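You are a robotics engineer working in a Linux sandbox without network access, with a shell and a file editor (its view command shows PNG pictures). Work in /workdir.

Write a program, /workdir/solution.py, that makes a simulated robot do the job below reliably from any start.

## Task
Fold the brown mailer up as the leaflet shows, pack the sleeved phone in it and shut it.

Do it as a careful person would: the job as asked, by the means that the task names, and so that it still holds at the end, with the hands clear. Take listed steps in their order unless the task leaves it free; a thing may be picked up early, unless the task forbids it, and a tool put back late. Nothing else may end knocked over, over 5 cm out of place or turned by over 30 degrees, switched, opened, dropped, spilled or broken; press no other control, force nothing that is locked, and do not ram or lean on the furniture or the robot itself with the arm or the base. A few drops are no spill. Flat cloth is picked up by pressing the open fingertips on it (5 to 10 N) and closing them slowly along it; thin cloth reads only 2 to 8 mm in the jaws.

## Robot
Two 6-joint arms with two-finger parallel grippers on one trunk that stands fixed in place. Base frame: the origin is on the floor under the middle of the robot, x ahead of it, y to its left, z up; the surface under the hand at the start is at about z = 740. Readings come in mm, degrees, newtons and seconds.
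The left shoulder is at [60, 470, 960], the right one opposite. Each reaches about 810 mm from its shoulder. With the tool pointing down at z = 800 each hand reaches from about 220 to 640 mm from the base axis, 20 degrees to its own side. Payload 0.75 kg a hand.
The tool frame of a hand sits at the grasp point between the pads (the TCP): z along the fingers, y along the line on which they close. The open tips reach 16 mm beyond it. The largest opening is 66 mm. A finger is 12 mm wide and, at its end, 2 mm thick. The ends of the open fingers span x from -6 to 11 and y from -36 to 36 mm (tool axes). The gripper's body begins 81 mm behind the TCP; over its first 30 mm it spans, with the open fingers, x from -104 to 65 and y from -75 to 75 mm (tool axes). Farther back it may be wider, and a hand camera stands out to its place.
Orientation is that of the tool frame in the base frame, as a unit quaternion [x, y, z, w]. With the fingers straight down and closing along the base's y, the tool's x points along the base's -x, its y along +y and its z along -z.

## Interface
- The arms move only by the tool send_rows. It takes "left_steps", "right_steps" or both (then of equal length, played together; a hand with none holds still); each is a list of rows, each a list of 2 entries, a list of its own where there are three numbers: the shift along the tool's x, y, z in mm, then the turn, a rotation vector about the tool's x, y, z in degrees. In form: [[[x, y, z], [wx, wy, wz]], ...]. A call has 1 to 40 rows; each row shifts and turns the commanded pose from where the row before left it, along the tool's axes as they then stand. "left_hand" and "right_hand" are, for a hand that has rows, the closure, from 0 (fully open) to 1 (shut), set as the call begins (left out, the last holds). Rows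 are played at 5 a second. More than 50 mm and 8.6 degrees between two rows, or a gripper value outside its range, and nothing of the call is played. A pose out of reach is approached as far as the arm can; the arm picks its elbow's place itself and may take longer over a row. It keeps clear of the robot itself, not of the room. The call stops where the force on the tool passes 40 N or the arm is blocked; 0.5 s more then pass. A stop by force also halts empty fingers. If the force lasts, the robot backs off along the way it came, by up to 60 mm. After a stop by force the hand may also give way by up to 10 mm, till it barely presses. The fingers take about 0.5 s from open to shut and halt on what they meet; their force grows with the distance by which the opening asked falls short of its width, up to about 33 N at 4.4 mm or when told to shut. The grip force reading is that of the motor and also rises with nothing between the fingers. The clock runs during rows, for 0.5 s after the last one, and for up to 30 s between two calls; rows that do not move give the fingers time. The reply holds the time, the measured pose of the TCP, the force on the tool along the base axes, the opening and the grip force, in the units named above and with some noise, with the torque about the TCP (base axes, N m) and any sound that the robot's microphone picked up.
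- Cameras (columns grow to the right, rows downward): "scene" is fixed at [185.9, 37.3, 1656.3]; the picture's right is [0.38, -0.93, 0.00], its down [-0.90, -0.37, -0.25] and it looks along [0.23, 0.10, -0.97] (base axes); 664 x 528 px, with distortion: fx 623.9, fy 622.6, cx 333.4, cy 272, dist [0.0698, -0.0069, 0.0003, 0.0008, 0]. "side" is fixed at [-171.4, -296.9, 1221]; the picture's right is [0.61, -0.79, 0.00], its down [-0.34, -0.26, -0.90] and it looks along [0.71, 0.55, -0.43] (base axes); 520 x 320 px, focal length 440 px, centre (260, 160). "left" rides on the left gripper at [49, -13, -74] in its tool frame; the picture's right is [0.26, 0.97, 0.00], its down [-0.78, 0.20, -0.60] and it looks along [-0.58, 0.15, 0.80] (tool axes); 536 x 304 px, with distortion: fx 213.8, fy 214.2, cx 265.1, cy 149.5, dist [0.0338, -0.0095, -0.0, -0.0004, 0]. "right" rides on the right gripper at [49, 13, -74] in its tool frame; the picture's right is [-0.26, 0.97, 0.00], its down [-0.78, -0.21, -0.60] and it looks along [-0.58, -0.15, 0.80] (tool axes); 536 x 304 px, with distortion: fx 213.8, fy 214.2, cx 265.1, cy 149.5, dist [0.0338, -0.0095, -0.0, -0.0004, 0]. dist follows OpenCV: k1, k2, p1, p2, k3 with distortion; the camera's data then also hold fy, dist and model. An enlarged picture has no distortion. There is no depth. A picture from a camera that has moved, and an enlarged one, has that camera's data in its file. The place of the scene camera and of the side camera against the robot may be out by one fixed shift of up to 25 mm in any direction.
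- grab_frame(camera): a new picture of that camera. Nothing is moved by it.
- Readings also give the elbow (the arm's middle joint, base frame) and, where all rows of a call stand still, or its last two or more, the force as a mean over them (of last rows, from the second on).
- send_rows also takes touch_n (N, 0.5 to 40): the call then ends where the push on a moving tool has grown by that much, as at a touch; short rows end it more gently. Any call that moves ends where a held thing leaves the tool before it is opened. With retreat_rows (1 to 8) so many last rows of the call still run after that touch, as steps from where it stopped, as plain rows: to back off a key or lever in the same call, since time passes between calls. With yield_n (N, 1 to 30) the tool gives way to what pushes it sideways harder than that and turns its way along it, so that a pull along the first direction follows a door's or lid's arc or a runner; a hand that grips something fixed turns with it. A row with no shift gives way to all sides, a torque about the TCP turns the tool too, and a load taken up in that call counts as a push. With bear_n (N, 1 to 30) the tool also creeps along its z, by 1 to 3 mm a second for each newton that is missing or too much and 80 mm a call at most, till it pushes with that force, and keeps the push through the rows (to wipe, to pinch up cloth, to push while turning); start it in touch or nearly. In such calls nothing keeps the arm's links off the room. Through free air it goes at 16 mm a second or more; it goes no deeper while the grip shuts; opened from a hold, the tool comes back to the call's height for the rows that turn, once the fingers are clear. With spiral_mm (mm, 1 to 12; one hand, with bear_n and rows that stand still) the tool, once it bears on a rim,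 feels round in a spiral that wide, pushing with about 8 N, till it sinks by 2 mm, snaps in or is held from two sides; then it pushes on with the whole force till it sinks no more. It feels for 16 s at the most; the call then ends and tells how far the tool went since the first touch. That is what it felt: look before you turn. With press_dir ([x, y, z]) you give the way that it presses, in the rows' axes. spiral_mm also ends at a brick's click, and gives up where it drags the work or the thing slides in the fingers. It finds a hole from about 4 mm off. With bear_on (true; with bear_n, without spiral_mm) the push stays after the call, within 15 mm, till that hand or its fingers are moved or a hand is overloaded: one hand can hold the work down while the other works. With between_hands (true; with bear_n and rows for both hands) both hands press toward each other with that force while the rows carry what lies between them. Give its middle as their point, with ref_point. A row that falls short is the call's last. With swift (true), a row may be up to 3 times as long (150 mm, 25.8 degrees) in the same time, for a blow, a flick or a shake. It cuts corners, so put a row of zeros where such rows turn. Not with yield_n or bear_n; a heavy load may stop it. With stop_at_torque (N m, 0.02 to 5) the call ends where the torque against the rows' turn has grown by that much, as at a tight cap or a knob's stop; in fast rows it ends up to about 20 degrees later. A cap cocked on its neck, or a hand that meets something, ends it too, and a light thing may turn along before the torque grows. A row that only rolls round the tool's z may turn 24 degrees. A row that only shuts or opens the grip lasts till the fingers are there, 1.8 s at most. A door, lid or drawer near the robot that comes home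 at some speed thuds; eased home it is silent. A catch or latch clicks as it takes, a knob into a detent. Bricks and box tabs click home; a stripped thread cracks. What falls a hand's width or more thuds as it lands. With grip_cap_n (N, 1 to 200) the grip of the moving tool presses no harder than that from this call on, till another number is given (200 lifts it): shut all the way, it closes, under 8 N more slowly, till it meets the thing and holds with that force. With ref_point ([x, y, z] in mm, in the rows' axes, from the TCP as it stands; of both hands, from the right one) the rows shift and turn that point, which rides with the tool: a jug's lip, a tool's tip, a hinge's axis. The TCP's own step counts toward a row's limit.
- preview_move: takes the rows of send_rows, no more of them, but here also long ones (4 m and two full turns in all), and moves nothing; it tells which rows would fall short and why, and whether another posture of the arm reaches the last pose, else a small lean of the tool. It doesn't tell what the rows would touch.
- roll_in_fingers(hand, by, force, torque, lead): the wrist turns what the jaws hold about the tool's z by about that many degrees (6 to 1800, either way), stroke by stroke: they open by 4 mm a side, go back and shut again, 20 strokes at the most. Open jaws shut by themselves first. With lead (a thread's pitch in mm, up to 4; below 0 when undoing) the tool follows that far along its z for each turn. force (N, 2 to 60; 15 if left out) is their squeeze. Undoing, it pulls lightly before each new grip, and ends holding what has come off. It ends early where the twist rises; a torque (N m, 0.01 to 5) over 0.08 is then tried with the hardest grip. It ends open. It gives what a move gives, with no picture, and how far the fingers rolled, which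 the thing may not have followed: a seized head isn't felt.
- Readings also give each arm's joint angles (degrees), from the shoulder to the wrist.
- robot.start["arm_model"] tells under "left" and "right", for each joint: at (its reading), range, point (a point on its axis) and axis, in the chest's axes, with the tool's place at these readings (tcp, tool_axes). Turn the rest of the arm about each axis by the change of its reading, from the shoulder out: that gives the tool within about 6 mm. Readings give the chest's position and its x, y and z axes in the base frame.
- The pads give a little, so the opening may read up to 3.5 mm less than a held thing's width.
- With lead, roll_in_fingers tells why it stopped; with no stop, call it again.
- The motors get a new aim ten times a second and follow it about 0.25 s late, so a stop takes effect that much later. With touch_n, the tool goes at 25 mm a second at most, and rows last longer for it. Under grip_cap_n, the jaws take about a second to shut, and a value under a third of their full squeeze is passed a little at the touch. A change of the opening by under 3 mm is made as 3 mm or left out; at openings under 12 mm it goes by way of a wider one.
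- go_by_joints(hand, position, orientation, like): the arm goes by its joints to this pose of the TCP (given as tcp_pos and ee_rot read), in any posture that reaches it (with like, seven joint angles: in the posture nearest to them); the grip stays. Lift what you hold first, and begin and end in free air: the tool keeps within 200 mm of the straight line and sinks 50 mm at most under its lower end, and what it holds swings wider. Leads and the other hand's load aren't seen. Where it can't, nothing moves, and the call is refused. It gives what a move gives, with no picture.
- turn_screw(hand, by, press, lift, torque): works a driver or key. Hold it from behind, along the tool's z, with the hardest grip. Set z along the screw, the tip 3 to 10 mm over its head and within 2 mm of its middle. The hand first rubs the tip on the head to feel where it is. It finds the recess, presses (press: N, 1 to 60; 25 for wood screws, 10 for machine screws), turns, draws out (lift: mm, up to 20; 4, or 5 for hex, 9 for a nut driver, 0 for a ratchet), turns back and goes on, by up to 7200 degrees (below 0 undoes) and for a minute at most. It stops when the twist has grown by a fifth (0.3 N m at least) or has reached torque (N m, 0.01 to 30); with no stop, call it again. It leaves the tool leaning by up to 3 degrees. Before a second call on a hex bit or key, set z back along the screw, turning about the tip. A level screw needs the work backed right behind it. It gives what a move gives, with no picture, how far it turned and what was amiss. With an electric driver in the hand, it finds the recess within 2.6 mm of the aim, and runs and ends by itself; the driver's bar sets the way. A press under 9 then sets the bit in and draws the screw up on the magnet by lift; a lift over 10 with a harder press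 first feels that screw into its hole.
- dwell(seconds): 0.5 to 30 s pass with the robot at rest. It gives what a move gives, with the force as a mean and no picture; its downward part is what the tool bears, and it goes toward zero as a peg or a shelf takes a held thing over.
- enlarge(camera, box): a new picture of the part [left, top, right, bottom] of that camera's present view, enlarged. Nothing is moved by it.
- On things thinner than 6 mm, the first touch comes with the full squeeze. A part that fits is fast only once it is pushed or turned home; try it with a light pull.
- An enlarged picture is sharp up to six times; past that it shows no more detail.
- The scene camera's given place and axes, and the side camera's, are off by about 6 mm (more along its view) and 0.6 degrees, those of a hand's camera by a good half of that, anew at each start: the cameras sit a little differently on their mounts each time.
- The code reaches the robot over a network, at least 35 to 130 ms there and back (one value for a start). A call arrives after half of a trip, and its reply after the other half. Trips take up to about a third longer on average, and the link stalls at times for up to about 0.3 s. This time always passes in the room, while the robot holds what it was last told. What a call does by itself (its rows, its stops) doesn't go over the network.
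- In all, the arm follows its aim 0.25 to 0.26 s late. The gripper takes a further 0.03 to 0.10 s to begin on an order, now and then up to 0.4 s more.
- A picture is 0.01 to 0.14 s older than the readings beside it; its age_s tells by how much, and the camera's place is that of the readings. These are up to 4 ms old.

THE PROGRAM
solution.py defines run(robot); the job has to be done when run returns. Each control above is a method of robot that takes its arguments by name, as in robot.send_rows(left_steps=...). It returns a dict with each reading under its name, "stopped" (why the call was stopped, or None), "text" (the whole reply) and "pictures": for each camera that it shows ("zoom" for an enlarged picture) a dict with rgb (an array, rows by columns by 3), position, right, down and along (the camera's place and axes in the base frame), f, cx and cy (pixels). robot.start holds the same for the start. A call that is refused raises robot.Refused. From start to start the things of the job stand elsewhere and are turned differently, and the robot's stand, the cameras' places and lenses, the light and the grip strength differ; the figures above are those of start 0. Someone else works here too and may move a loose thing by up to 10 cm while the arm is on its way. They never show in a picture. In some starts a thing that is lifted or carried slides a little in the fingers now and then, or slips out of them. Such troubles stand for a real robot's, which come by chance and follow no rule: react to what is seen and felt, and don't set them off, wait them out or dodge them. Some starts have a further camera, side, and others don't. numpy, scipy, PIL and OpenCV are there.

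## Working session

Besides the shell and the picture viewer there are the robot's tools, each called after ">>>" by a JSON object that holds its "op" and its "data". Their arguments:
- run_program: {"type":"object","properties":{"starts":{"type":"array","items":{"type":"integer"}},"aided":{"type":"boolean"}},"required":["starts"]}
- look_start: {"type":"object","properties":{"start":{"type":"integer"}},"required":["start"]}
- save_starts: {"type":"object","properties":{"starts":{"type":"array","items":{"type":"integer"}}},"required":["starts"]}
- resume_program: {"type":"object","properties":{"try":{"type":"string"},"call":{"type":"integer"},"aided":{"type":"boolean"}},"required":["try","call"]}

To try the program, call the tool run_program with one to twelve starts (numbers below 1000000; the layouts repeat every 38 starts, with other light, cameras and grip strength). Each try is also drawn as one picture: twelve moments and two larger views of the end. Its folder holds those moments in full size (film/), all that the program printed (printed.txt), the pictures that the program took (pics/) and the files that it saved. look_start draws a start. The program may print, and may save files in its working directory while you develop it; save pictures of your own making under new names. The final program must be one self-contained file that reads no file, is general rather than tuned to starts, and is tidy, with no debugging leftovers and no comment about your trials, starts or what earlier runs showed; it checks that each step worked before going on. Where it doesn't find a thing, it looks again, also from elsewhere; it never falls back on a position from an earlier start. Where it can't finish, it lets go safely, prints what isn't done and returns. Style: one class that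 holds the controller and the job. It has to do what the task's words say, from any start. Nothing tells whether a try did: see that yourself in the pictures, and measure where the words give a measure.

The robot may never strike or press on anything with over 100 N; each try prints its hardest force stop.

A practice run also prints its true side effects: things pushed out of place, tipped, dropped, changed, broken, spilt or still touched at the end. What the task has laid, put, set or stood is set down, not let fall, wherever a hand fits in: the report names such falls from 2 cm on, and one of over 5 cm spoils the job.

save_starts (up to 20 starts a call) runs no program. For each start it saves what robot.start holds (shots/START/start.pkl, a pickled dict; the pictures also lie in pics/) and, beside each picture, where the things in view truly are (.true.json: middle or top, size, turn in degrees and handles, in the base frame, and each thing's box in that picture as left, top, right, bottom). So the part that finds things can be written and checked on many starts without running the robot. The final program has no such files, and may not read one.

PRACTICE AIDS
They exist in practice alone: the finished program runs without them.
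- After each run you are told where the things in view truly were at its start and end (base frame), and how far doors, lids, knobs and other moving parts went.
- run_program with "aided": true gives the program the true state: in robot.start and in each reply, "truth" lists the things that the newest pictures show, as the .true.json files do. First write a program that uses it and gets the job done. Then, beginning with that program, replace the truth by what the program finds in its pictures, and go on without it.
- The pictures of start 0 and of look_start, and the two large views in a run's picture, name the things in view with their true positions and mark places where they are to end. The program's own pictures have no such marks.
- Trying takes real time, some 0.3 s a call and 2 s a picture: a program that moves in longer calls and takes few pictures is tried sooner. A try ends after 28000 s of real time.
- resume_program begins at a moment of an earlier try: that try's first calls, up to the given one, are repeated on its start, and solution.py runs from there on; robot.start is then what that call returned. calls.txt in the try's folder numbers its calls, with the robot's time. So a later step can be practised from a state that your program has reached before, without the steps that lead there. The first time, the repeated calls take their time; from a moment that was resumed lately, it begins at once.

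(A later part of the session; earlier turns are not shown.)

>>> {"op": "run_program", "data": {"starts": [80,81,82,83,84,147], "aided": true}}

```text
start 80: the program ran to its end; ended at 1973 s after 1037 calls; force stops 0; side effects: none; picture: runs/105_start80/film.png
truly, at the start (base frame, mm): brown mailer middle [408.0, 108.0, 741.0], turned 33.0 degrees; sleeved phone middle [437.0, -149.0, 756.0], turned -139.0 degrees; brown mailer inside top [405.0, 111.0, 743.0], turned 33.0 degrees; brown mailer back wall middle [366.0, 172.0, 741.0], turned to -0.0 degrees (shut 90.0, open 0.0); brown mailer lid middle [325.0, 234.0, 741.0], turned to -0.0 degrees (shut 90.0, open 0.0); brown mailer right back ear middle [461.0, 232.0, 741.0], turned to 0.0 degrees (shut 90.0, open 0.0); brown mailer left front ear middle [354.0, -17.0, 741.0], turned to -0.0 degrees (shut 90.0, open 0.0); brown mailer right lid wing middle [406.0, 290.0, 741.0], turned to 0.0 degrees (shut 90.0, open 0.0); brown mailer left back ear middle [272.0, 109.0, 741.0], turned to 0.0 degrees (shut 90.0, open 0.0); brown mailer right outer wall middle [505.0, 171.0, 741.0], turned to 0.0 degrees (shut 90.0, open 0.0); brown mailer left lid wing middle [242.0, 183.0, 741.0], turned to 0.0 degrees (shut 90.0, open 0.0); blue parts tray middle [437.0, -149.0, 745.0], turned -139.0 degrees; brown mailer tuck flap middle [286.0, 294.0, 741.0], turned to -0.0 degrees (shut 90.0, open 0.0); brown mailer left outer wall middle [311.0, 44.0, 741.0], turned to 0.0 degrees (shut 90.0, open 0.0); brown mailer right wall top middle [526.0, 185.0, 741.0], turned to 0.0 degrees (shut 90.0, open 0.0); brown mailer left inner wall middle [268.0, 16.0, 741.0], turned to 0.0 degrees (shut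 90.0, open 0.0)
truly, at the end (base frame, mm): brown mailer middle [368.0, 123.0, 741.0], turned -88.0 degrees; sleeved phone middle [377.0, 120.0, 755.0], turned 179.0 degrees; brown mailer inside top [372.0, 123.0, 743.0], turned -88.0 degrees; brown mailer left wall top middle [365.0, 213.0, 786.0], turned to 93.3 degrees (shut 90.0, open 0.0); brown mailer left front ear middle [334.0, 212.0, 763.0], turned to 89.4 degrees (shut 90.0, open 0.0); brown mailer left outer wall middle [365.0, 216.0, 764.0], turned to 89.4 degrees (shut 90.0, open 0.0); brown mailer left lid wing middle [365.0, 204.0, 768.0], turned to 93.1 degrees (shut 90.0, open 0.0); brown mailer left inner wall middle [365.0, 209.0, 764.0], turned to 85.8 degrees (shut 90.0, open 0.0); brown mailer left back ear middle [395.0, 214.0, 762.0], turned to 89.5 degrees (shut 90.0, open 0.0); brown mailer front wall middle [314.0, 121.0, 764.0], turned to 89.3 degrees (shut 90.0, open 0.0); brown mailer tuck flap middle [317.0, 121.0, 763.0], turned to 87.9 degrees (shut 90.0, open 0.0); brown mailer lid middle [369.0, 123.0, 784.0], turned to 91.5 degrees (shut 90.0, open 0.0); brown mailer back wall middle [422.0, 125.0, 764.0], turned to 91.0 degrees (shut 90.0, open 0.0); blue parts tray middle [439.0, -149.0, 745.0], turned -139.0 degrees; brown mailer right wall top middle [372.0, 33.0, 786.0], turned to 94.6 degrees (shut 90.0, open 0.0); brown mailer right lid wing middle [371.0, 42.0, 768.0], turned to 95.1 degrees (shut 90.0, open 0.0)
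truly, parts that move: brown mailer back wall turns from 90 (shut) to 0 (open) degrees: -0 at the start, -0 to 146.8 on the way, 91 at the end; brown mailer lid turns from 90 (shut) to 0 (open) degrees: -0 at the start, -4.1 to 91.5 on the way, 91.5 at the end; brown mailer right back ear turns from 90 (shut) to 0 (open) degrees: 0 at the start, -25 to 145.9 on the way, 89.5 at the end; brown mailer left front ear turns from 90 (shut) to 0 (open) degrees: -0 at the start, -24.1 to 154.3 on the way, 89.4 at the end; brown mailer right lid wing turns from 90 (shut) to 0 (open) degrees: 0 at the start, 0 to 169.2 on the way, 95.1 at the end; brown mailer left back ear turns from 90 (shut) to 0 (open) degrees: 0 at the start, -25 to 149 on the way, 89.5 at the end; brown mailer right outer wall turns from 90 (shut) to 0 (open) degrees: 0 at the start, -0.3 to 90.6 on the way, 89.4 at the end; brown mailer left lid wing turns from 90 (shut) to 0 (open) degrees: 0 at the start, 0 to 161.3 on the way, 93.1 at the end
['STEP lay the blank ready 1'] 1283

start 81: the program ran to its end; ended at 2031 s after 1052 calls; force stops 0; side effects: none; picture: runs/105_start81/film.png
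truly, at the start (base frame, mm): brown mailer middle [273.0, 240.0, 741.0], turned -84.0 degrees; sleeved phone middle [383.0, -57.0, 756.0], turned -80.0 degrees; brown mailer inside top [276.0, 241.0, 743.0], turned -84.0 degrees; blue parts tray middle [383.0, -57.0, 745.0], turned -80.0 degrees; brown mailer right inner wall middle [291.0, 74.0, 741.0], turned to 0.0 degrees (shut 90.0, open 0.0); brown mailer right wall top middle [288.0, 99.0, 741.0], turned to 0.0 degrees (shut 90.0, open 0.0); brown mailer right back ear middle [360.0, 136.0, 741.0], turned to 0.0 degrees (shut 90.0, open 0.0); brown mailer right outer wall middle [285.0, 125.0, 741.0], turned to 0.0 degrees (shut 90.0, open 0.0); brown mailer right lid wing middle [436.0, 160.0, 741.0], turned to 0.0 degrees (shut 90.0, open 0.0); brown mailer right front ear middle [210.0, 120.0, 741.0], turned to -0.0 degrees (shut 90.0, open 0.0); brown mailer left back ear middle [335.0, 361.0, 741.0], turned to 0.0 degrees (shut 90.0, open 0.0); brown mailer left inner wall middle [254.0, 407.0, 741.0], turned to 0.0 degrees (shut 90.0, open 0.0); brown mailer left wall top middle [257.0, 382.0, 741.0], turned to 0.0 degrees (shut 90.0, open 0.0); brown mailer back wall middle [349.0, 249.0, 741.0], turned to -0.0 degrees (shut 90.0, open 0.0); brown mailer left lid wing middle [414.0, 354.0, 741.0], turned to 0.0 degrees (shut 90.0, open 0.0); brown mailer left outer wall middle [260.0, 356.0, 741.0], turned to 0.0 degrees (shut 90.0, open 0.0)
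truly, at the end (base frame, mm): brown mailer middle [364.0, 180.0, 741.0], turned -86.0 degrees; sleeved phone middle [367.0, 181.0, 755.0], turned 3.0 degrees; brown mailer inside top [368.0, 181.0, 743.0], turned -86.0 degrees; brown mailer left wall top middle [358.0, 270.0, 786.0], turned to 93.5 degrees (shut 90.0, open 0.0); brown mailer left front ear middle [327.0, 268.0, 763.0], turned to 89.4 degrees (shut 90.0, open 0.0); brown mailer left lid wing middle [358.0, 260.0, 768.0], turned to 96.1 degrees (shut 90.0, open 0.0); brown mailer left outer wall middle [357.0, 274.0, 764.0], turned to 89.4 degrees (shut 90.0, open 0.0); brown mailer left inner wall middle [358.0, 267.0, 764.0], turned to 85.6 degrees (shut 90.0, open 0.0); brown mailer front wall middle [309.0, 177.0, 764.0], turned to 89.3 degrees (shut 90.0, open 0.0); brown mailer tuck flap middle [312.0, 177.0, 763.0], turned to 88.0 degrees (shut 90.0, open 0.0); brown mailer left back ear middle [388.0, 272.0, 762.0], turned to 89.5 degrees (shut 90.0, open 0.0); brown mailer lid middle [364.0, 180.0, 784.0], turned to 91.4 degrees (shut 90.0, open 0.0); brown mailer back wall middle [417.0, 184.0, 764.0], turned to 91.2 degrees (shut 90.0, open 0.0); brown mailer right wall top middle [370.0, 90.0, 786.0], turned to 94.5 degrees (shut 90.0, open 0.0); brown mailer right lid wing middle [368.0, 100.0, 768.0], turned to 93.7 degrees (shut 90.0, open 0.0); brown mailer right front ear middle [338.0, 88.0, 763.0], turned to 89.4 degrees (shut 90.0, open 0.0)
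truly, parts that move: brown mailer right inner wall turns from 90 (shut) to 0 (open) degrees: 0 at the start, 0 to 108.2 on the way, 84.6 at the end; brown mailer right wall top turns from 90 (shut) to 0 (open) degrees: 0 at the start, -0.2 to 99.2 on the way, 94.5 at the end; brown mailer right back ear turns from 90 (shut) to 0 (open) degrees: 0 at the start, -23.7 to 147.6 on the way, 89.5 at the end; brown mailer right outer wall turns from 90 (shut) to 0 (open) degrees: 0 at the start, -0.3 to 90.6 on the way, 89.4 at the end; brown mailer right lid wing turns from 90 (shut) to 0 (open) degrees: 0 at the start, 0 to 166.2 on the way, 93.7 at the end; brown mailer right front ear turns from 90 (shut) to 0 (open) degrees: -0 at the start, -44.4 to 149.3 on the way, 89.4 at the end; brown mailer left back ear turns from 90 (shut) to 0 (open) degrees: 0 at the start, -23.7 to 150.2 on the way, 89.5 at the end; brown mailer left inner wall turns from 90 (shut) to 0 (open) degrees: 0 at the start, 0 to 108.5 on the way, 85.6 at the end
['STEP lay the blank ready 1', 'STEP lift the tuck flap 1'] 1335

start 82: the program ran to its end; ended at 2112 s after 1080 calls; force stops 1, the hardest at 40 N; side effects: none; picture: runs/105_start82/film.png
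truly, at the start (base frame, mm): brown mailer middle [427.0, 266.0, 741.0], turned -113.0 degrees; sleeved phone middle [364.0, -76.0, 756.0], turned -37.0 degrees; brown mailer inside top [431.0, 265.0, 743.0], turned -113.0 degrees; blue parts tray middle [364.0, -76.0, 745.0], turned -37.0 degrees; brown mailer left front ear middle [402.0, 400.0, 741.0], turned to -0.0 degrees (shut 90.0, open 0.0); brown mailer right inner wall middle [362.0, 112.0, 741.0], turned to 0.0 degrees (shut 90.0, open 0.0); brown mailer left wall top middle [483.0, 397.0, 741.0], turned to 0.0 degrees (shut 90.0, open 0.0); brown mailer left inner wall middle [493.0, 420.0, 741.0], turned to 0.0 degrees (shut 90.0, open 0.0); brown mailer left outer wall middle [473.0, 373.0, 741.0], turned to 0.0 degrees (shut 90.0, open 0.0); brown mailer right wall top middle [372.0, 136.0, 741.0], turned to 0.0 degrees (shut 90.0, open 0.0); brown mailer front wall middle [357.0, 296.0, 741.0], turned to 0.0 degrees (shut 90.0, open 0.0); brown mailer right outer wall middle [382.0, 160.0, 741.0], turned to 0.0 degrees (shut 90.0, open 0.0); brown mailer right back ear middle [452.0, 133.0, 741.0], turned to 0.0 degrees (shut 90.0, open 0.0); brown mailer right front ear middle [314.0, 192.0, 741.0], turned to -0.0 degrees (shut 90.0, open 0.0); brown mailer left back ear middle [541.0, 341.0, 741.0], turned to 0.0 degrees (shut 90.0, open 0.0); brown mailer right lid wing middle [530.0, 116.0, 741.0], turned to 0.0 degrees (shut 90.0, open 0.0)
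truly, at the end (base frame, mm): brown mailer middle [371.0, 194.0, 741.0], turned -89.0 degrees; sleeved phone middle [379.0, 191.0, 755.0], turned 1.0 degrees; brown mailer inside top [375.0, 194.0, 743.0], turned -89.0 degrees; brown mailer left wall top middle [369.0, 284.0, 786.0], turned to 93.3 degrees (shut 90.0, open 0.0); brown mailer left front ear middle [337.0, 283.0, 763.0], turned to 89.4 degrees (shut 90.0, open 0.0); brown mailer left lid wing middle [368.0, 274.0, 768.0], turned to 95.2 degrees (shut 90.0, open 0.0); brown mailer left outer wall middle [368.0, 287.0, 764.0], turned to 89.4 degrees (shut 90.0, open 0.0); brown mailer left inner wall middle [369.0, 280.0, 764.0], turned to 85.8 degrees (shut 90.0, open 0.0); brown mailer front wall middle [316.0, 192.0, 764.0], turned to 89.3 degrees (shut 90.0, open 0.0); brown mailer tuck flap middle [319.0, 192.0, 763.0], turned to 87.9 degrees (shut 90.0, open 0.0); brown mailer lid middle [371.0, 194.0, 784.0], turned to 91.5 degrees (shut 90.0, open 0.0); brown mailer left back ear middle [399.0, 284.0, 762.0], turned to 89.5 degrees (shut 90.0, open 0.0); brown mailer back wall middle [424.0, 195.0, 764.0], turned to 91.0 degrees (shut 90.0, open 0.0); brown mailer right wall top middle [373.0, 103.0, 786.0], turned to 94.6 degrees (shut 90.0, open 0.0); brown mailer right front ear middle [341.0, 103.0, 763.0], turned to 89.4 degrees (shut 90.0, open 0.0); brown mailer right lid wing middle [372.0, 114.0, 768.0], turned to 96.7 degrees (shut 90.0, open 0.0)
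truly, parts that move: brown mailer left front ear turns from 90 (shut) to 0 (open) degrees: -0 at the start, -33.3 to 155 on the way, 89.4 at the end; brown mailer right inner wall turns from 90 (shut) to 0 (open) degrees: 0 at the start, -0.2 to 109.2 on the way, 84.4 at the end; brown mailer left wall top turns from 90 (shut) to 0 (open) degrees: 0 at the start, -2.2 to 98.7 on the way, 93.3 at the end; brown mailer left inner wall turns from 90 (shut) to 0 (open) degrees: 0 at the start, 0 to 110.6 on the way, 85.8 at the end; brown mailer left outer wall turns from 90 (shut) to 0 (open) degrees: 0 at the start, -0.9 to 90.6 on the way, 89.4 at the end; brown mailer right wall top turns from 90 (shut) to 0 (open) degrees: 0 at the start, -0.2 to 98.8 on the way, 94.6 at the end; brown mailer front wall turns from 90 (shut) to 0 (open) degrees: 0 at the start, 0 to 147.8 on the way, 89.3 at the end; brown mailer right outer wall turns from 90 (shut) to 0 (open) degrees: 0 at the start, -0.4 to 90.6 on the way, 89.4 at the end
['STEP lay the blank ready 1', 'STEP lay the blank ready 2', 'STEP lift the front wall 1'] 1378

start 83: the program ran to its end; ended at 1979 s after 1032 calls; force stops 1, the hardest at 40 N; side effects: none; picture: runs/105_start83/film.png
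truly, at the start (base frame, mm): brown mailer middle [423.0, 119.0, 741.0], turned -81.0 degrees; sleeved phone middle [518.0, -166.0, 756.0], turned -71.0 degrees; brown mailer inside top [427.0, 119.0, 743.0], turned -81.0 degrees; brown mailer left front ear middle [332.0, 219.0, 741.0], turned to -0.0 degrees (shut 90.0, open 0.0); brown mailer left outer wall middle [406.0, 234.0, 741.0], turned to 0.0 degrees (shut 90.0, open 0.0); brown mailer left wall top middle [402.0, 259.0, 741.0], turned to 0.0 degrees (shut 90.0, open 0.0); brown mailer left inner wall middle [399.0, 284.0, 741.0], turned to 0.0 degrees (shut 90.0, open 0.0); brown mailer front wall middle [348.0, 108.0, 741.0], turned to 0.0 degrees (shut 90.0, open 0.0); brown mailer left back ear middle [481.0, 242.0, 741.0], turned to 0.0 degrees (shut 90.0, open 0.0); brown mailer back wall middle [499.0, 130.0, 741.0], turned to -0.0 degrees (shut 90.0, open 0.0); brown mailer left lid wing middle [561.0, 238.0, 741.0], turned to 0.0 degrees (shut 90.0, open 0.0); brown mailer right front ear middle [366.0, -4.0, 741.0], turned to -0.0 degrees (shut 90.0, open 0.0); brown mailer lid middle [573.0, 141.0, 741.0], turned to -0.0 degrees (shut 90.0, open 0.0); brown mailer right outer wall middle [441.0, 4.0, 741.0], turned to 0.0 degrees (shut 90.0, open 0.0); brown mailer right back ear middle [515.0, 18.0, 741.0], turned to 0.0 degrees (shut 90.0, open 0.0); brown mailer right wall top middle [444.0, -21.0, 741.0], turned to 0.0 degrees (shut 90.0, open 0.0)
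truly, at the end (base frame, mm): brown mailer middle [364.0, 89.0, 741.0], turned -88.0 degrees; sleeved phone middle [375.0, 92.0, 755.0], turned 1.0 degrees; brown mailer inside top [368.0, 89.0, 743.0], turned -88.0 degrees; brown mailer left wall top middle [361.0, 179.0, 786.0], turned to 93.9 degrees (shut 90.0, open 0.0); brown mailer left front ear middle [330.0, 178.0, 763.0], turned to 89.4 degrees (shut 90.0, open 0.0); brown mailer left outer wall middle [361.0, 183.0, 764.0], turned to 89.4 degrees (shut 90.0, open 0.0); brown mailer left lid wing middle [361.0, 169.0, 768.0], turned to 96.2 degrees (shut 90.0, open 0.0); brown mailer left inner wall middle [361.0, 176.0, 764.0], turned to 85.2 degrees (shut 90.0, open 0.0); brown mailer left back ear middle [391.0, 180.0, 762.0], turned to 89.5 degrees (shut 90.0, open 0.0); brown mailer front wall middle [310.0, 87.0, 764.0], turned to 89.3 degrees (shut 90.0, open 0.0); brown mailer tuck flap middle [313.0, 87.0, 763.0], turned to 87.9 degrees (shut 90.0, open 0.0); brown mailer lid middle [365.0, 89.0, 784.0], turned to 91.5 degrees (shut 90.0, open 0.0); brown mailer back wall middle [418.0, 91.0, 764.0], turned to 91.0 degrees (shut 90.0, open 0.0); brown mailer right wall top middle [368.0, -1.0, 786.0], turned to 94.5 degrees (shut 90.0, open 0.0); brown mailer right lid wing middle [367.0, 9.0, 768.0], turned to 96.9 degrees (shut 90.0, open 0.0); brown mailer right front ear middle [337.0, -2.0, 763.0], turned to 89.4 degrees (shut 90.0, open 0.0)
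truly, parts that move: brown mailer left front ear turns from 90 (shut) to 0 (open) degrees: -0 at the start, -46.7 to 150.4 on the way, 89.4 at the end; brown mailer left outer wall turns from 90 (shut) to 0 (open) degrees: 0 at the start, -0.4 to 90.6 on the way, 89.4 at the end; brown mailer left wall top turns from 90 (shut) to 0 (open) degrees: 0 at the start, -1.4 to 99 on the way, 93.9 at the end; brown mailer left inner wall turns from 90 (shut) to 0 (open) degrees: 0 at the start, 0 to 109.1 on the way, 85.2 at the end; brown mailer front wall turns from 90 (shut) to 0 (open) degrees: 0 at the start, 0 to 151 on the way, 89.3 at the end; brown mailer left back ear turns from 90 (shut) to 0 (open) degrees: 0 at the start, -27.7 to 147.9 on the way, 89.5 at the end; brown mailer back wall turns from 90 (shut) to 0 (open) degrees: -0 at the start, -0.1 to 147.7 on the way, 91 at the end; brown mailer left lid wing turns from 90 (shut) to 0 (open) degrees: 0 at the start, 0 to 167 on the way, 96.2 at the end
['STEP lay the blank ready 1'] 1285

start 84: the program ran to its end; ended at 2096 s after 1090 calls; force stops 0; side effects: none; picture: runs/105_start84/film.png
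truly, at the start (base frame, mm): brown mailer middle [363.0, 251.0, 741.0], turned -60.0 degrees; sleeved phone middle [363.0, -80.0, 756.0], turned -118.0 degrees; brown mailer inside top [366.0, 253.0, 743.0], turned -60.0 degrees; blue parts tray middle [363.0, -80.0, 745.0], turned -118.0 degrees; brown mailer left lid wing middle [448.0, 412.0, 741.0], turned to 0.0 degrees (shut 90.0, open 0.0); brown mailer right front ear middle [353.0, 115.0, 741.0], turned to -0.0 degrees (shut 90.0, open 0.0); brown mailer left back ear middle [372.0, 386.0, 741.0], turned to 0.0 degrees (shut 90.0, open 0.0); brown mailer lid middle [494.0, 326.0, 741.0], turned to -0.0 degrees (shut 90.0, open 0.0); brown mailer back wall middle [429.0, 289.0, 741.0], turned to -0.0 degrees (shut 90.0, open 0.0); brown mailer tuck flap middle [556.0, 361.0, 741.0], turned to -0.0 degrees (shut 90.0, open 0.0); brown mailer left outer wall middle [305.0, 352.0, 741.0], turned to 0.0 degrees (shut 90.0, open 0.0); brown mailer left wall top middle [292.0, 374.0, 741.0], turned to 0.0 degrees (shut 90.0, open 0.0); brown mailer right inner wall middle [445.0, 106.0, 741.0], turned to 0.0 degrees (shut 90.0, open 0.0); brown mailer right wall top middle [433.0, 128.0, 741.0], turned to 0.0 degrees (shut 90.0, open 0.0); brown mailer left inner wall middle [280.0, 396.0, 741.0], turned to 0.0 degrees (shut 90.0, open 0.0); brown mailer right outer wall middle [420.0, 150.0, 741.0], turned to 0.0 degrees (shut 90.0, open 0.0)
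truly, at the end (base frame, mm): brown mailer middle [362.0, 181.0, 741.0], turned -90.0 degrees; sleeved phone middle [372.0, 178.0, 755.0], turned 177.0 degrees; brown mailer inside top [366.0, 181.0, 743.0], turned -90.0 degrees; brown mailer left wall top middle [361.0, 271.0, 786.0], turned to 93.5 degrees (shut 90.0, open 0.0); brown mailer left front ear middle [330.0, 271.0, 763.0], turned to 89.4 degrees (shut 90.0, open 0.0); brown mailer left lid wing middle [361.0, 262.0, 768.0], turned to 92.2 degrees (shut 90.0, open 0.0); brown mailer left outer wall middle [361.0, 274.0, 764.0], turned to 89.4 degrees (shut 90.0, open 0.0); brown mailer left inner wall middle [361.0, 267.0, 764.0], turned to 85.6 degrees (shut 90.0, open 0.0); brown mailer front wall middle [307.0, 181.0, 764.0], turned to 89.3 degrees (shut 90.0, open 0.0); brown mailer tuck flap middle [310.0, 180.0, 763.0], turned to 87.9 degrees (shut 90.0, open 0.0); brown mailer lid middle [362.0, 181.0, 784.0], turned to 91.5 degrees (shut 90.0, open 0.0); brown mailer left back ear middle [392.0, 271.0, 762.0], turned to 89.5 degrees (shut 90.0, open 0.0); brown mailer back wall middle [415.0, 181.0, 764.0], turned to 91.0 degrees (shut 90.0, open 0.0); brown mailer right wall top middle [362.0, 91.0, 786.0], turned to 94.6 degrees (shut 90.0, open 0.0); brown mailer right front ear middle [331.0, 91.0, 763.0], turned to 89.4 degrees (shut 90.0, open 0.0); brown mailer right lid wing middle [361.0, 99.0, 768.0], turned to 91.4 degrees (shut 90.0, open 0.0)
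truly, parts that move: brown mailer left lid wing turns from 90 (shut) to 0 (open) degrees: 0 at the start, 0 to 166.5 on the way, 92.2 at the end; brown mailer right front ear turns from 90 (shut) to 0 (open) degrees: -0 at the start, -30.9 to 152.6 on the way, 89.4 at the end; brown mailer left back ear turns from 90 (shut) to 0 (open) degrees: 0 at the start, -27.8 to 150.1 on the way, 89.5 at the end; brown mailer lid turns from 90 (shut) to 0 (open) degrees: -0 at the start, -4 to 91.5 on the way, 91.5 at the end; brown mailer back wall turns from 90 (shut) to 0 (open) degrees: -0 at the start, -0.1 to 148.1 on the way, 91 at the end; brown mailer tuck flap turns from 90 (shut) to 0 (open) degrees: -0 at the start, -0.1 to 111.3 on the way, 87.9 at the end; brown mailer left outer wall turns from 90 (shut) to 0 (open) degrees: 0 at the start, -0.2 to 90.6 on the way, 89.4 at the end; brown mailer left wall top turns from 90 (shut) to 0 (open) degrees: 0 at the start, -0.5 to 98.9 on the way, 93.5 at the end
['STEP lay the blank ready 1', 'STEP lay the blank ready 2', 'STEP lift the tuck flap 1'] 1335

start 147: the program ran to its end; ended at 581 s after 355 calls; force stops 6, the hardest at 51 N; side effects: rb tray was pushed out of place; picture: runs/105_start147/film.png
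truly, at the start (base frame, mm): brown mailer middle [281.0, 197.0, 741.0], turned -108.0 degrees; sleeved phone middle [332.0, -110.0, 756.0], turned 85.0 degrees; brown mailer inside top [285.0, 196.0, 743.0], turned -108.0 degrees; blue parts tray middle [332.0, -110.0, 745.0], turned 85.0 degrees; brown mailer right lid wing middle [397.0, 56.0, 741.0], turned to 0.0 degrees (shut 90.0, open 0.0); brown mailer right back ear middle [317.0, 66.0, 741.0], turned to 0.0 degrees (shut 90.0, open 0.0); brown mailer left inner wall middle [334.0, 356.0, 741.0], turned to 0.0 degrees (shut 90.0, open 0.0); brown mailer left wall top middle [326.0, 332.0, 741.0], turned to 0.0 degrees (shut 90.0, open 0.0); brown mailer left outer wall middle [318.0, 307.0, 741.0], turned to 0.0 degrees (shut 90.0, open 0.0); brown mailer right inner wall middle [229.0, 38.0, 741.0], turned to 0.0 degrees (shut 90.0, open 0.0); brown mailer left back ear middle [388.0, 281.0, 741.0], turned to 0.0 degrees (shut 90.0, open 0.0); brown mailer right wall top middle [237.0, 62.0, 741.0], turned to 0.0 degrees (shut 90.0, open 0.0); brown mailer right outer wall middle [245.0, 87.0, 741.0], turned to 0.0 degrees (shut 90.0, open 0.0); brown mailer left front ear middle [245.0, 328.0, 741.0], turned to -0.0 degrees (shut 90.0, open 0.0); brown mailer lid middle [425.0, 150.0, 741.0], turned to -0.0 degrees (shut 90.0, open 0.0); brown mailer left lid wing middle [458.0, 242.0, 741.0], turned to 0.0 degrees (shut 90.0, open 0.0)
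truly, at the end (base frame, mm): brown mailer middle [327.0, 153.0, 742.0], turned -5.0 degrees; sleeved phone middle [370.0, -295.0, 756.0], turned 85.0 degrees; brown mailer inside top [327.0, 157.0, 743.0], turned -5.0 degrees; brown mailer left lid wing middle [242.0, 314.0, 742.0], turned to 0.2 degrees (shut 90.0, open 0.0); brown mailer left back ear middle [221.0, 237.0, 742.0], turned to 0.2 degrees (shut 90.0, open 0.0); brown mailer lid middle [340.0, 304.0, 742.0], turned to 0.0 degrees (shut 90.0, open 0.0); brown mailer back wall middle [333.0, 229.0, 742.0], turned to -0.1 degrees (shut 90.0, open 0.0); brown mailer tuck flap middle [346.0, 375.0, 742.0], turned to 0.3 degrees (shut 90.0, open 0.0); blue parts tray middle [370.0, -295.0, 745.0], turned 85.0 degrees; brown mailer left outer wall middle [211.0, 163.0, 742.0], turned to 0.9 degrees (shut 90.0, open 0.0); brown mailer left wall top middle [185.0, 165.0, 742.0], turned to 0.3 degrees (shut 90.0, open 0.0); brown mailer left inner wall middle [160.0, 167.0, 743.0], turned to -0.0 degrees (shut 90.0, open 0.0); brown mailer right lid wing middle [437.0, 297.0, 742.0], turned to 0.3 degrees (shut 90.0, open 0.0); brown mailer left front ear middle [208.0, 88.0, 747.0], turned to 0.4 degrees (shut 90.0, open 0.0); brown mailer right back ear middle [446.0, 218.0, 742.0], turned to 0.1 degrees (shut 90.0, open 0.0); brown mailer front wall middle [320.0, 78.0, 747.0], turned to 15.4 degrees (shut 90.0, open 0.0)
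truly, parts that move: brown mailer right lid wing turns from 90 (shut) to 0 (open) degrees: 0 at the start, 0 to 0.3 on the way, 0.3 at the end; brown mailer right back ear turns from 90 (shut) to 0 (open) degrees: 0 at the start, 0 to 0.1 on the way, 0.1 at the end; brown mailer left inner wall turns from 90 (shut) to 0 (open) degrees: 0 at the start, 0 to 0 on the way, -0 at the end; brown mailer left wall top turns from 90 (shut) to 0 (open) degrees: 0 at the start, 0 to 0.4 on the way, 0.3 at the end; brown mailer left outer wall turns from 90 (shut) to 0 (open) degrees: 0 at the start, -0.1 to 1.1 on the way, 0.9 at the end; brown mailer right inner wall turns from 90 (shut) to 0 (open) degrees: 0 at the start, 0 to 0.1 on the way, 0 at the end; brown mailer left back ear turns from 90 (shut) to 0 (open) degrees: 0 at the start, 0 to 0.3 on the way, 0.2 at the end; brown mailer right wall top turns from 90 (shut) to 0 (open) degrees: 0 at the start, -0.1 to 0.4 on the way, -0 at the end
['STEP lay the blank ready 1', 'STEP lay the blank ready 2', 'STEP lay the blank ready 3', 'STEP lift the front wall 1', 'STEP lift the tuck flap 1', 'STEP lift the tuck flap 2', 'STEP lift the tuck flap 3', 'STEP lift the tuck flap 4', 'STEP lift the tuck flap 5', 'NOT DONE could not lift the tuck flap'] 347
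```

```bash
cd /workdir; grep -h -B1 -A2 "STOP.*force\|STOP.*block" runs/105_start*/out.txt | cut -c1-150 | head -70; sed -n '/STEP lift the front wall 0/,$p' runs/105_start147/trace.txt | cut -c1-150
```

```text
STEP lift the tuck flap 0
STOP stopped in row 7 (left hand): the force on the tool passed its limit a
lift the tuck flap: stopped in row 7 (left hand): the force on the tool passed its limit at 51 N (the readings are from after the stop); the commanded
LOOK3 0.98 [320. 155.] -4.8 e[-0.3 -0.1] 0.0 tuck -0/0
--
STEP lift the tuck flap 1
STOP stopped in row 7 (left hand): the force on the tool passed its limit a
lift the tuck flap: stopped in row 7 (left hand): the force on the tool passed its limit at 47 N (the readings are from after the stop); the commanded
LOOK4 0.98 [320. 155.] -4.8 e[-0.3 -0. ] 0.0 tuck -0/0
--
STEP lift the tuck flap 2
STOP stopped in row 7 (left hand): the force on the tool passed its limit a
lift the tuck flap: stopped in row 7 (left hand): the force on the tool passed its limit at 49 N (the readings are from after the stop); the commanded
LOOK5 0.98 [320. 155.] -4.8 e[-0.2 -0.2] 0.0 tuck -0/0
--
STEP lift the tuck flap 3
STOP stopped in row 7 (left hand): the force on the tool passed its limit a
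lift the tuck flap: stopped in row 7 (left hand): the force on the tool passed its limit at 49 N (the readings are from after the stop); the commanded
LOOK6 0.98 [320. 155.] -4.8 e[-0.2 -0. ] 0.0 tuck -0/0
--
STEP lift the tuck flap 4
STOP stopped in row 7 (left hand): the force on the tool passed its limit a
lift the tuck flap: stopped in row 7 (left hand): the force on the tool passed its limit at 47 N (the readings are from after the stop); the commanded
LOOK7 0.98 [320. 155.] -4.8 e[-0.4 -0.3] 0.1 tuck -0/0
--
STEP lift the tuck flap 5
STOP stopped in row 7 (left hand): the force on the tool passed its limit a
lift the tuck flap: stopped in row 7 (left hand): the force on the tool passed its limit at 46 N (the readings are from after the stop); the commanded
LOOK8 0.98 [320. 155.] -4.8 e[-0.4 -0.3] 0.1 tuck -0/0
--
STEP lift the front wall 0
STOP stopped in row 20 (right hand): the force on the tool passed its limit
lift the front wall: stopped in row 20 (right hand): the force on the tool passed its limit at 40 N (the readings are from after the stop); the comman
LOOK1 0.99 [348.  25.] -0.2 e[ 0.3 -0.6] 0.0 front 3/4
--
HEARD click, click
STOP stopped in row 2 (right hand): the force on the tool passed its limit 
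latch the right side wall: stopped in row 2 (right hand): the force on the tool passed its limit at 40 N (the readings are from after the stop); the c
LOOK15 0.98 [355.  42.] -89.8 e[0.3 1. ] 0.0 back 90 Router 89 Rtop 88/80 Rinner 55 Rfe 84/89
221 STEP lift the front wall 0
227 pressed pt [-46.3 -49.3   2.4] err [-0.1  0.2 -0.3] w 55.8 g 0.0 F [ 3.7 -4.3 23. ] oF [-2.3  0.1  0.6] {}
231 pinched pt [-46.4 -50.7   2.6] err [-0.1  2.4  0.2] w 48.6 g 8.8 F [ 2.8 -9.4 10.3] oF [-1.4  0.   0.4] {}
232 lifted pt [-47.4 -48.5   2.6] err [-1.2  1.5 -0.2] w 47.3 g 9.2 F [ 4.1 -9.8 10.9] oF [-1.6  0.6  1.2] {}
233 lifted pt [-49.  -48.9   3. ] err [-2.7  8.4 -2.8] w 31.6 g 0.1 F [ 2.2 -1.2  8.1] oF [-1.8  0.4  1.1] {}
234 held pt [-49.  -48.7   3. ] err [-2.7  8.7 -2.9] w 31.3 g 0.0 F [ 1.3 -2.8  8.6] oF [-1.8 -0.7  0.9] {}
244 STEP lift the front wall 1
250 pressed pt [-45.  -50.4   2.4] err [-0.1  0.1 -0.3] w 55.8 g 0.1 F [ 3.9 -2.3 23.6] oF [-1.   0.1  0.3] {}
254 pinched pt [-45.6 -53.1   2.4] err [-0.5  2.2  0. ] w 46.2 g 7.9 F [ 4.4 -9.4 10.9] oF [-1.4  0.   0.1] {}
255 lifted pt [-46.8 -49.8   2.3] err [-1.8  1.8 -0.4] w 43.9 g 8.7 F [ 5.3 -9.5 11.4] oF [-0.4 -0.4 -0.1] {}
256 lifted pt [-47.8 -47.8   2.8] err [-2.8  4.2 -0.5] w 42.8 g 9.3 F [ 3.6 -7.7 12.4] oF [-0.6 -0.4  0.7] {}
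258 lifted pt [-47.9 -48.4   3.5] err [-3.   3.9 -0.3] w 41.8 g 9.8 F [ 1.9 -6.  13.3] oF [-0.2 -0.1  0.1] {}
259 held pt [-47.8 -47.5   3.5] err [-2.9  4.7 -0.2] w 41.8 g 9.7 F [ 1.2 -5.  11.3] oF [-0.6  0.9  1. ] {}
270 DUMP lift_the_front_wall 270
270 STEP lift the tuck flap 0
276 pressed pt [ -1.2 199.5   1.2] err [ 0.1 -0.  -0.4] w 49.3 g 0.1 F [ 1.2  0.4 25.9] oF [-0.2 -0.6  0.3] {}
284 STEP lift the tuck flap 1
290 pressed pt [ -0.9 198.4   1.4] err [ 0.1  0.  -0.4] w 50.0 g 0.0 F [ 3.1  0.3 21.3] oF [0.2 0.9 0.6] {}
298 STEP lift the tuck flap 2
304 pressed pt [ -1.6 199.4   1.7] err [ 0.  -0.  -0.3] w 49.6 g 0.0 F [ 4.3  0.4 20.3] oF [ 0.5  0.3 -0.8] {}
312 STEP lift the tuck flap 3
318 pressed pt [ -1.3 199.3   1.3] err [ 0.2  0.1 -0.3] w 50.0 g 0.1 F [ 2.7  1.1 26.7] oF [0.7 0.6 0.4] {}
326 STEP lift the tuck flap 4
332 pressed pt [ -1.5 199.6   1.6] err [ 0.  -0.1 -0.3] w 50.0 g 0.0 F [ 4.9 -0.4 20.7] oF [ 0.   0.6 -0.6] {}
340 STEP lift the tuck flap 5
346 pressed pt [ -1.3 199.5   1.5] err [ 0.  -0.  -0.2] w 49.3 g 0.0 F [ 4.6  1.7 18.3] oF [ 0.7 -0.3  0.1] {}
```

```bash
cd /workdir; cat runs/097*/out.txt runs/104*/out.txt runs/105*/out.txt | grep "^STEP" | sed 's/ [1-9]$/ RETRY/' | sort | uniq -c | sort -k3 | awk '{$2="";print}' | grep -B1 RETRY; for r in 105_start81 105_start84; do sed -n '/STEP lift the tuck flap 0/,/DUMP lift_the_tuck/p' runs/$r/trace.txt | cut -c1-130; done; for r in 104_start77 104_start95; do grep -B7 -A6 "STEP lift the .* side flap 1" runs/$r/trace.txt | cut -c1-130; done
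```

```text
17  bend the tuck flap 0
2  bend the tuck flap RETRY
--
19  fold the left front ear 0
5  fold the left front ear RETRY
--
18  latch the left side wall 0
1  latch the left side wall RETRY
--
21  lay the blank ready 0
31  lay the blank ready RETRY
--
21  lift the front wall 0
8  lift the front wall RETRY
18  lift the left side flap 0
1  lift the left side flap RETRY
18  lift the right side flap 0
1  lift the right side flap RETRY
20  lift the tuck flap 0
7  lift the tuck flap RETRY
17  lower the lid 0
3  lower the lid RETRY
109  move the mailer 0
13  move the mailer RETRY
205 STEP lift the tuck flap 0
211 pressed pt [ -0.4 198.9   1.9] err [ 0.   0.1 -0.3] w 49.5 g 0.0 F [ 3.  -0.2 22.3] oF [-2.4 -0.7  0.4] {}
215 pinched pt [ -0.6 199.6   1.9] err [-0.1 -2.8 -0.2] w 42.3 g 8.6 F [-1.1  1.4 18.5] oF [-0.1 -1.4  0.4] {}
216 lifted pt [ -0.6 199.5   2. ] err [-0.2  0.9 -0.2] w 42.0 g 7.8 F [-3.2  5.  18.7] oF [-1.6 -1.   0.1] {}
217 lifted pt [ -0.8 201.1   2.5] err [-0.4 -4.9 -2.7] w 26.4 g 0.1 F [-2.8  1.4 15.8] oF [-1.7  0.2  1. ] {}
218 held pt [ -0.8 201.2   2.6] err [-0.3 -4.9 -2.6] w 26.1 g 0.1 F [-2.5  1.4 15.3] oF [-1.1 -0.9  0.1] {}
228 STEP lift the tuck flap 1
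234 pressed pt [  0.6 198.9   2. ] err [ 0.1 -0.  -0.4] w 49.5 g 0.0 F [ 2.2 -0.7 25.2] oF [-0.3 -0.8 -0.1] {}
238 pinched pt [  0.3 200.2   2.2] err [-0.2 -2.2  0. ] w 42.6 g 8.4 F [-1.7  0.9 21.1] oF [-0.4 -0.3  0.2] {}
239 lifted pt [  0.1 200.1   1.9] err [-0.5  1.4 -0.2] w 42.6 g 8.0 F [-5.2  8.5 21.2] oF [-0.   0.1  0.9] {}
240 lifted pt [  0.2 200.2   2.5] err [-0.3  0.9 -0.1] w 41.4 g 8.7 F [-6.7 10.8 24.3] oF [ 0.2  0.5 -0.3] {}
242 lifted pt [  0.4 200.7   3. ] err [-0.2 -4.2 -3. ] w 28.2 g 0.1 F [-1.9  4.7 16. ] oF [-0.1 -0.   0.1] {}
243 held pt [  0.3 200.7   3. ] err [-0.2 -4.5 -3. ] w 27.6 g 0.0 F [-0.8  3.3 17.2] oF [1.  0.2 0.7] {}
254 DUMP lift_the_tuck_flap 254
227 STEP lift the tuck flap 0
233 pressed pt [ -0.6 198.9   3.1] err [ 0.1  0.2 -0.2] w 49.5 g 0.1 F [ 2.4  1.2 23.2] oF [-1.1 -0.6  1.1] {}
237 pinched pt [ -0.8 200.2   3.1] err [-0.2 -1.9  0. ] w 42.6 g 8.5 F [ 0.1  2.9 22.8] oF [-1.  -0.2  1.5] {}
238 lifted pt [ -0.9 200.1   3.3] err [-0.3  1.7  0.1] w 42.6 g 8.9 F [-3.6  7.3 20.6] oF [-1.8 -0.1  0.8] {}
239 lifted pt [ -0.6 201.    3.9] err [-0.  -4.9 -2.4] w 26.4 g 0.0 F [-1.   2.4 17.5] oF [-1.1 -0.7  0.8] {}
240 held pt [ -0.6 201.    3.8] err [-0.  -4.9 -2.5] w 26.4 g 0.0 F [-2.   1.5 17.9] oF [-0.2  0.5  0.8] {}
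250 STEP lift the tuck flap 1
256 pressed pt [ -0.  199.8   3.1] err [ 0.1  0.2 -0.2] w 49.8 g 0.1 F [ 0.6  0.9 20.9] oF [-0.8  0.5  0.6] {}
260 pinched pt [ -0.4 201.4   3. ] err [-0.3 -2.2 -0. ] w 41.9 g 8.1 F [-3.5  4.2 21.7] oF [-0.6 -0.2  0.5] {}
261 lifted pt [ -0.7 201.5   3.2] err [-0.5  1.8 -0.1] w 41.6 g 9.7 F [-3.4  7.5 20.3] oF [-0.2 -0.2  0.3] {}
262 lifted pt [ -0.2 201.4   3.7] err [0.  1.2 0.2] w 40.6 g 10.0 F [-8.3 12.7 25.8] oF [-0.8  0.3  0.8] {}
264 lifted pt [  0.1 201.1   3.7] err [ 0.3  0.7 -0. ] w 39.9 g 9.9 F [-8.5 11.5 25.6] oF [-0.9  0.3  1. ] {}
265 held pt [  0.4 200.8   3.7] err [ 0.6  0.3 -0. ] w 39.9 g 8.6 F [-6.6  9.1 26.7] oF [-0.6 -0.1  0.2] {}
276 DUMP lift_the_tuck_flap 276
505 gripped pt [-30.9 -56.4  22.3] err [-0.9  1.6 -2.8] w 2.2 g 14.1 F [0.5 0.9 5.7] oF [ 1.7 -2.9  0.8] {}
520 pressed pt [141.9  -8.1   3.2] err [ 0.4  0.2 -0.1] w 53.1 g 0.5 F [-3.1  3.2 21.7] oF [-0.4 -0.8  1.1] {}
524 pinched pt [145.7  -9.5   3.5] err [ 1.  -1.   0.4] w 46.5 g 8.0 F [ 4.1  0.1 22.5] oF [ 0.5 -0.6  0. ] {}
525 lifted pt [145.7  -9.4   3.4] err [ 4.2 -0.9  0.2] w 46.3 g 8.2 F [11.5 -4.6 20.9] oF [-1.1 -1.5 -0.2] {}
526 lifted pt [144.5  -8.8   3.6] err [ 2.8 -0.4  0.3] w 45.8 g 8.2 F [15.1 -6.5 24.8] oF [ 0.5 -0.5  0.2] {}
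528 lifted pt [142.9  -8.5   4. ] err [ 0.9 -0.1  0.4] w 45.2 g 8.5 F [16.1 -7.6 26.3] oF [-1.1 -1.   0.2] {}
529 held pt [142.4  -8.1   3.8] err [0.3 0.2 0.2] w 45.1 g 8.5 F [13.3 -6.4 25.5] oF [-0.8 -1.7  0.8] {}
540 STEP lift the right side flap 1
540 STEP move the mailer 0
545 gripped pt [-31.7 -56.1  22.5] err [-1.7 -1.3 -2.9] w 2.2 g 15.0 F [-3.1 -0.9  2.6] oF [ 0.1 -2.2  1.1] {}
560 pressed pt [142.5  -7.7   3.4] err [ 0.2  0.4 -0.1] w 52.9 g 0.0 F [-4.4  4.1 23.4] oF [ 1.  -0.1  0.8] {}
564 pinched pt [146.2  -9.    3.3] err [-0.1 -0.7  0.1] w 45.1 g 8.8 F [ 6.6 -2.4 20.9] oF [-0.  -1.5 -0.3] {}
565 lifted pt [146.2  -8.9   3.4] err [ 3.2 -0.6  0. ] w 43.5 g 8.4 F [ 8.7 -2.3 21.8] oF [ 0.2 -0.3 -0.2] {}
566 lifted pt [145.7  -8.6   3.9] err [ 2.2 -0.3  0. ] w 42.4 g 8.4 F [10.5 -3.2 24.2] oF [ 0.4 -0.2  1.1] {}
643 gripped pt [ 31.2 -57.3  23.5] err [ 1.2 -1.9 -1.8] w 2.2 g 15.7 F [ 2.3 -0.9  4.5] oF [ 0.  -1.1  0.8] {}
658 pressed pt [-140.5   -8.2    2.6] err [ 0.  -0.  -0.4] w 52.7 g 0.1 F [ 3.1  4.4 23.3] oF [-0.6 -2.3  0. ] {}
662 pinched pt [-142.6   -9.     2.7] err [ 0.9 -0.7 -0.1] w 46.8 g 8.5 F [-3.7 -1.8 19.7] oF [-0.2 -1.2  0.7] {}
663 lifted pt [-142.4   -8.6    2.9] err [-2.1 -0.4 -0.1] w 46.6 g 9.0 F [-9.9 -5.4 23.3] oF [-0.  -1.9  1.1] {}
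664 lifted pt [-141.8   -8.5    3.1] err [-1.2 -0.3  0. ] w 46.1 g 8.2 F [-13.2  -6.5  23.3] oF [ 0.7 -1.   0.1] {}
666 lifted pt [-141.3   -8.2    3.4] err [-0.5 -0.1 -0. ] w 45.5 g 8.3 F [-15.   -8.4  26. ] oF [-0.5 -1.3  0.4] {}
667 held pt [-140.6   -8.1    3.4] err [ 0.2 -0.  -0. ] w 45.4 g 8.9 F [-11.5  -5.   24.7] oF [-0.4 -1.1  1. ] {}
678 STEP lift the left side flap 1
684 pressed pt [-141.1   -8.1    2.5] err [ 0.1 -0.1 -0.4] w 52.7 g 0.1 F [ 4.3  4.7 23.8] oF [ 1.4 -0.7  1.3] {}
688 pinched pt [-143.2   -8.7    2.9] err [ 1.2 -0.6  0.3] w 46.1 g 8.5 F [-2.2  0.3 20. ] oF [-1.1 -1.3  0.2] {}
689 lifted pt [-143.1   -8.7    2.8] err [-2.  -0.6  0. ] w 45.7 g 8.8 F [-9.  -3.3 22.2] oF [ 0.1 -1.5  0.6] {}
690 lifted pt [-142.7   -8.5    3. ] err [-1.  -0.3 -0.1] w 44.5 g 9.4 F [-12.6  -6.2  24.2] oF [ 0.3 -2.2 -0.1] {}
692 lifted pt [-142.2   -8.3    3.5] err [-0.3 -0.2  0.1] w 43.7 g 8.9 F [-15.3  -7.8  25.4] oF [ 0.9 -0.9  0.6] {}
693 held pt [-141.5   -7.8    3.5] err [0.5 0.2 0.1] w 43.7 g 8.2 F [-11.5  -5.8  25.4] oF [ 1.1 -0.   0.4] {}
```

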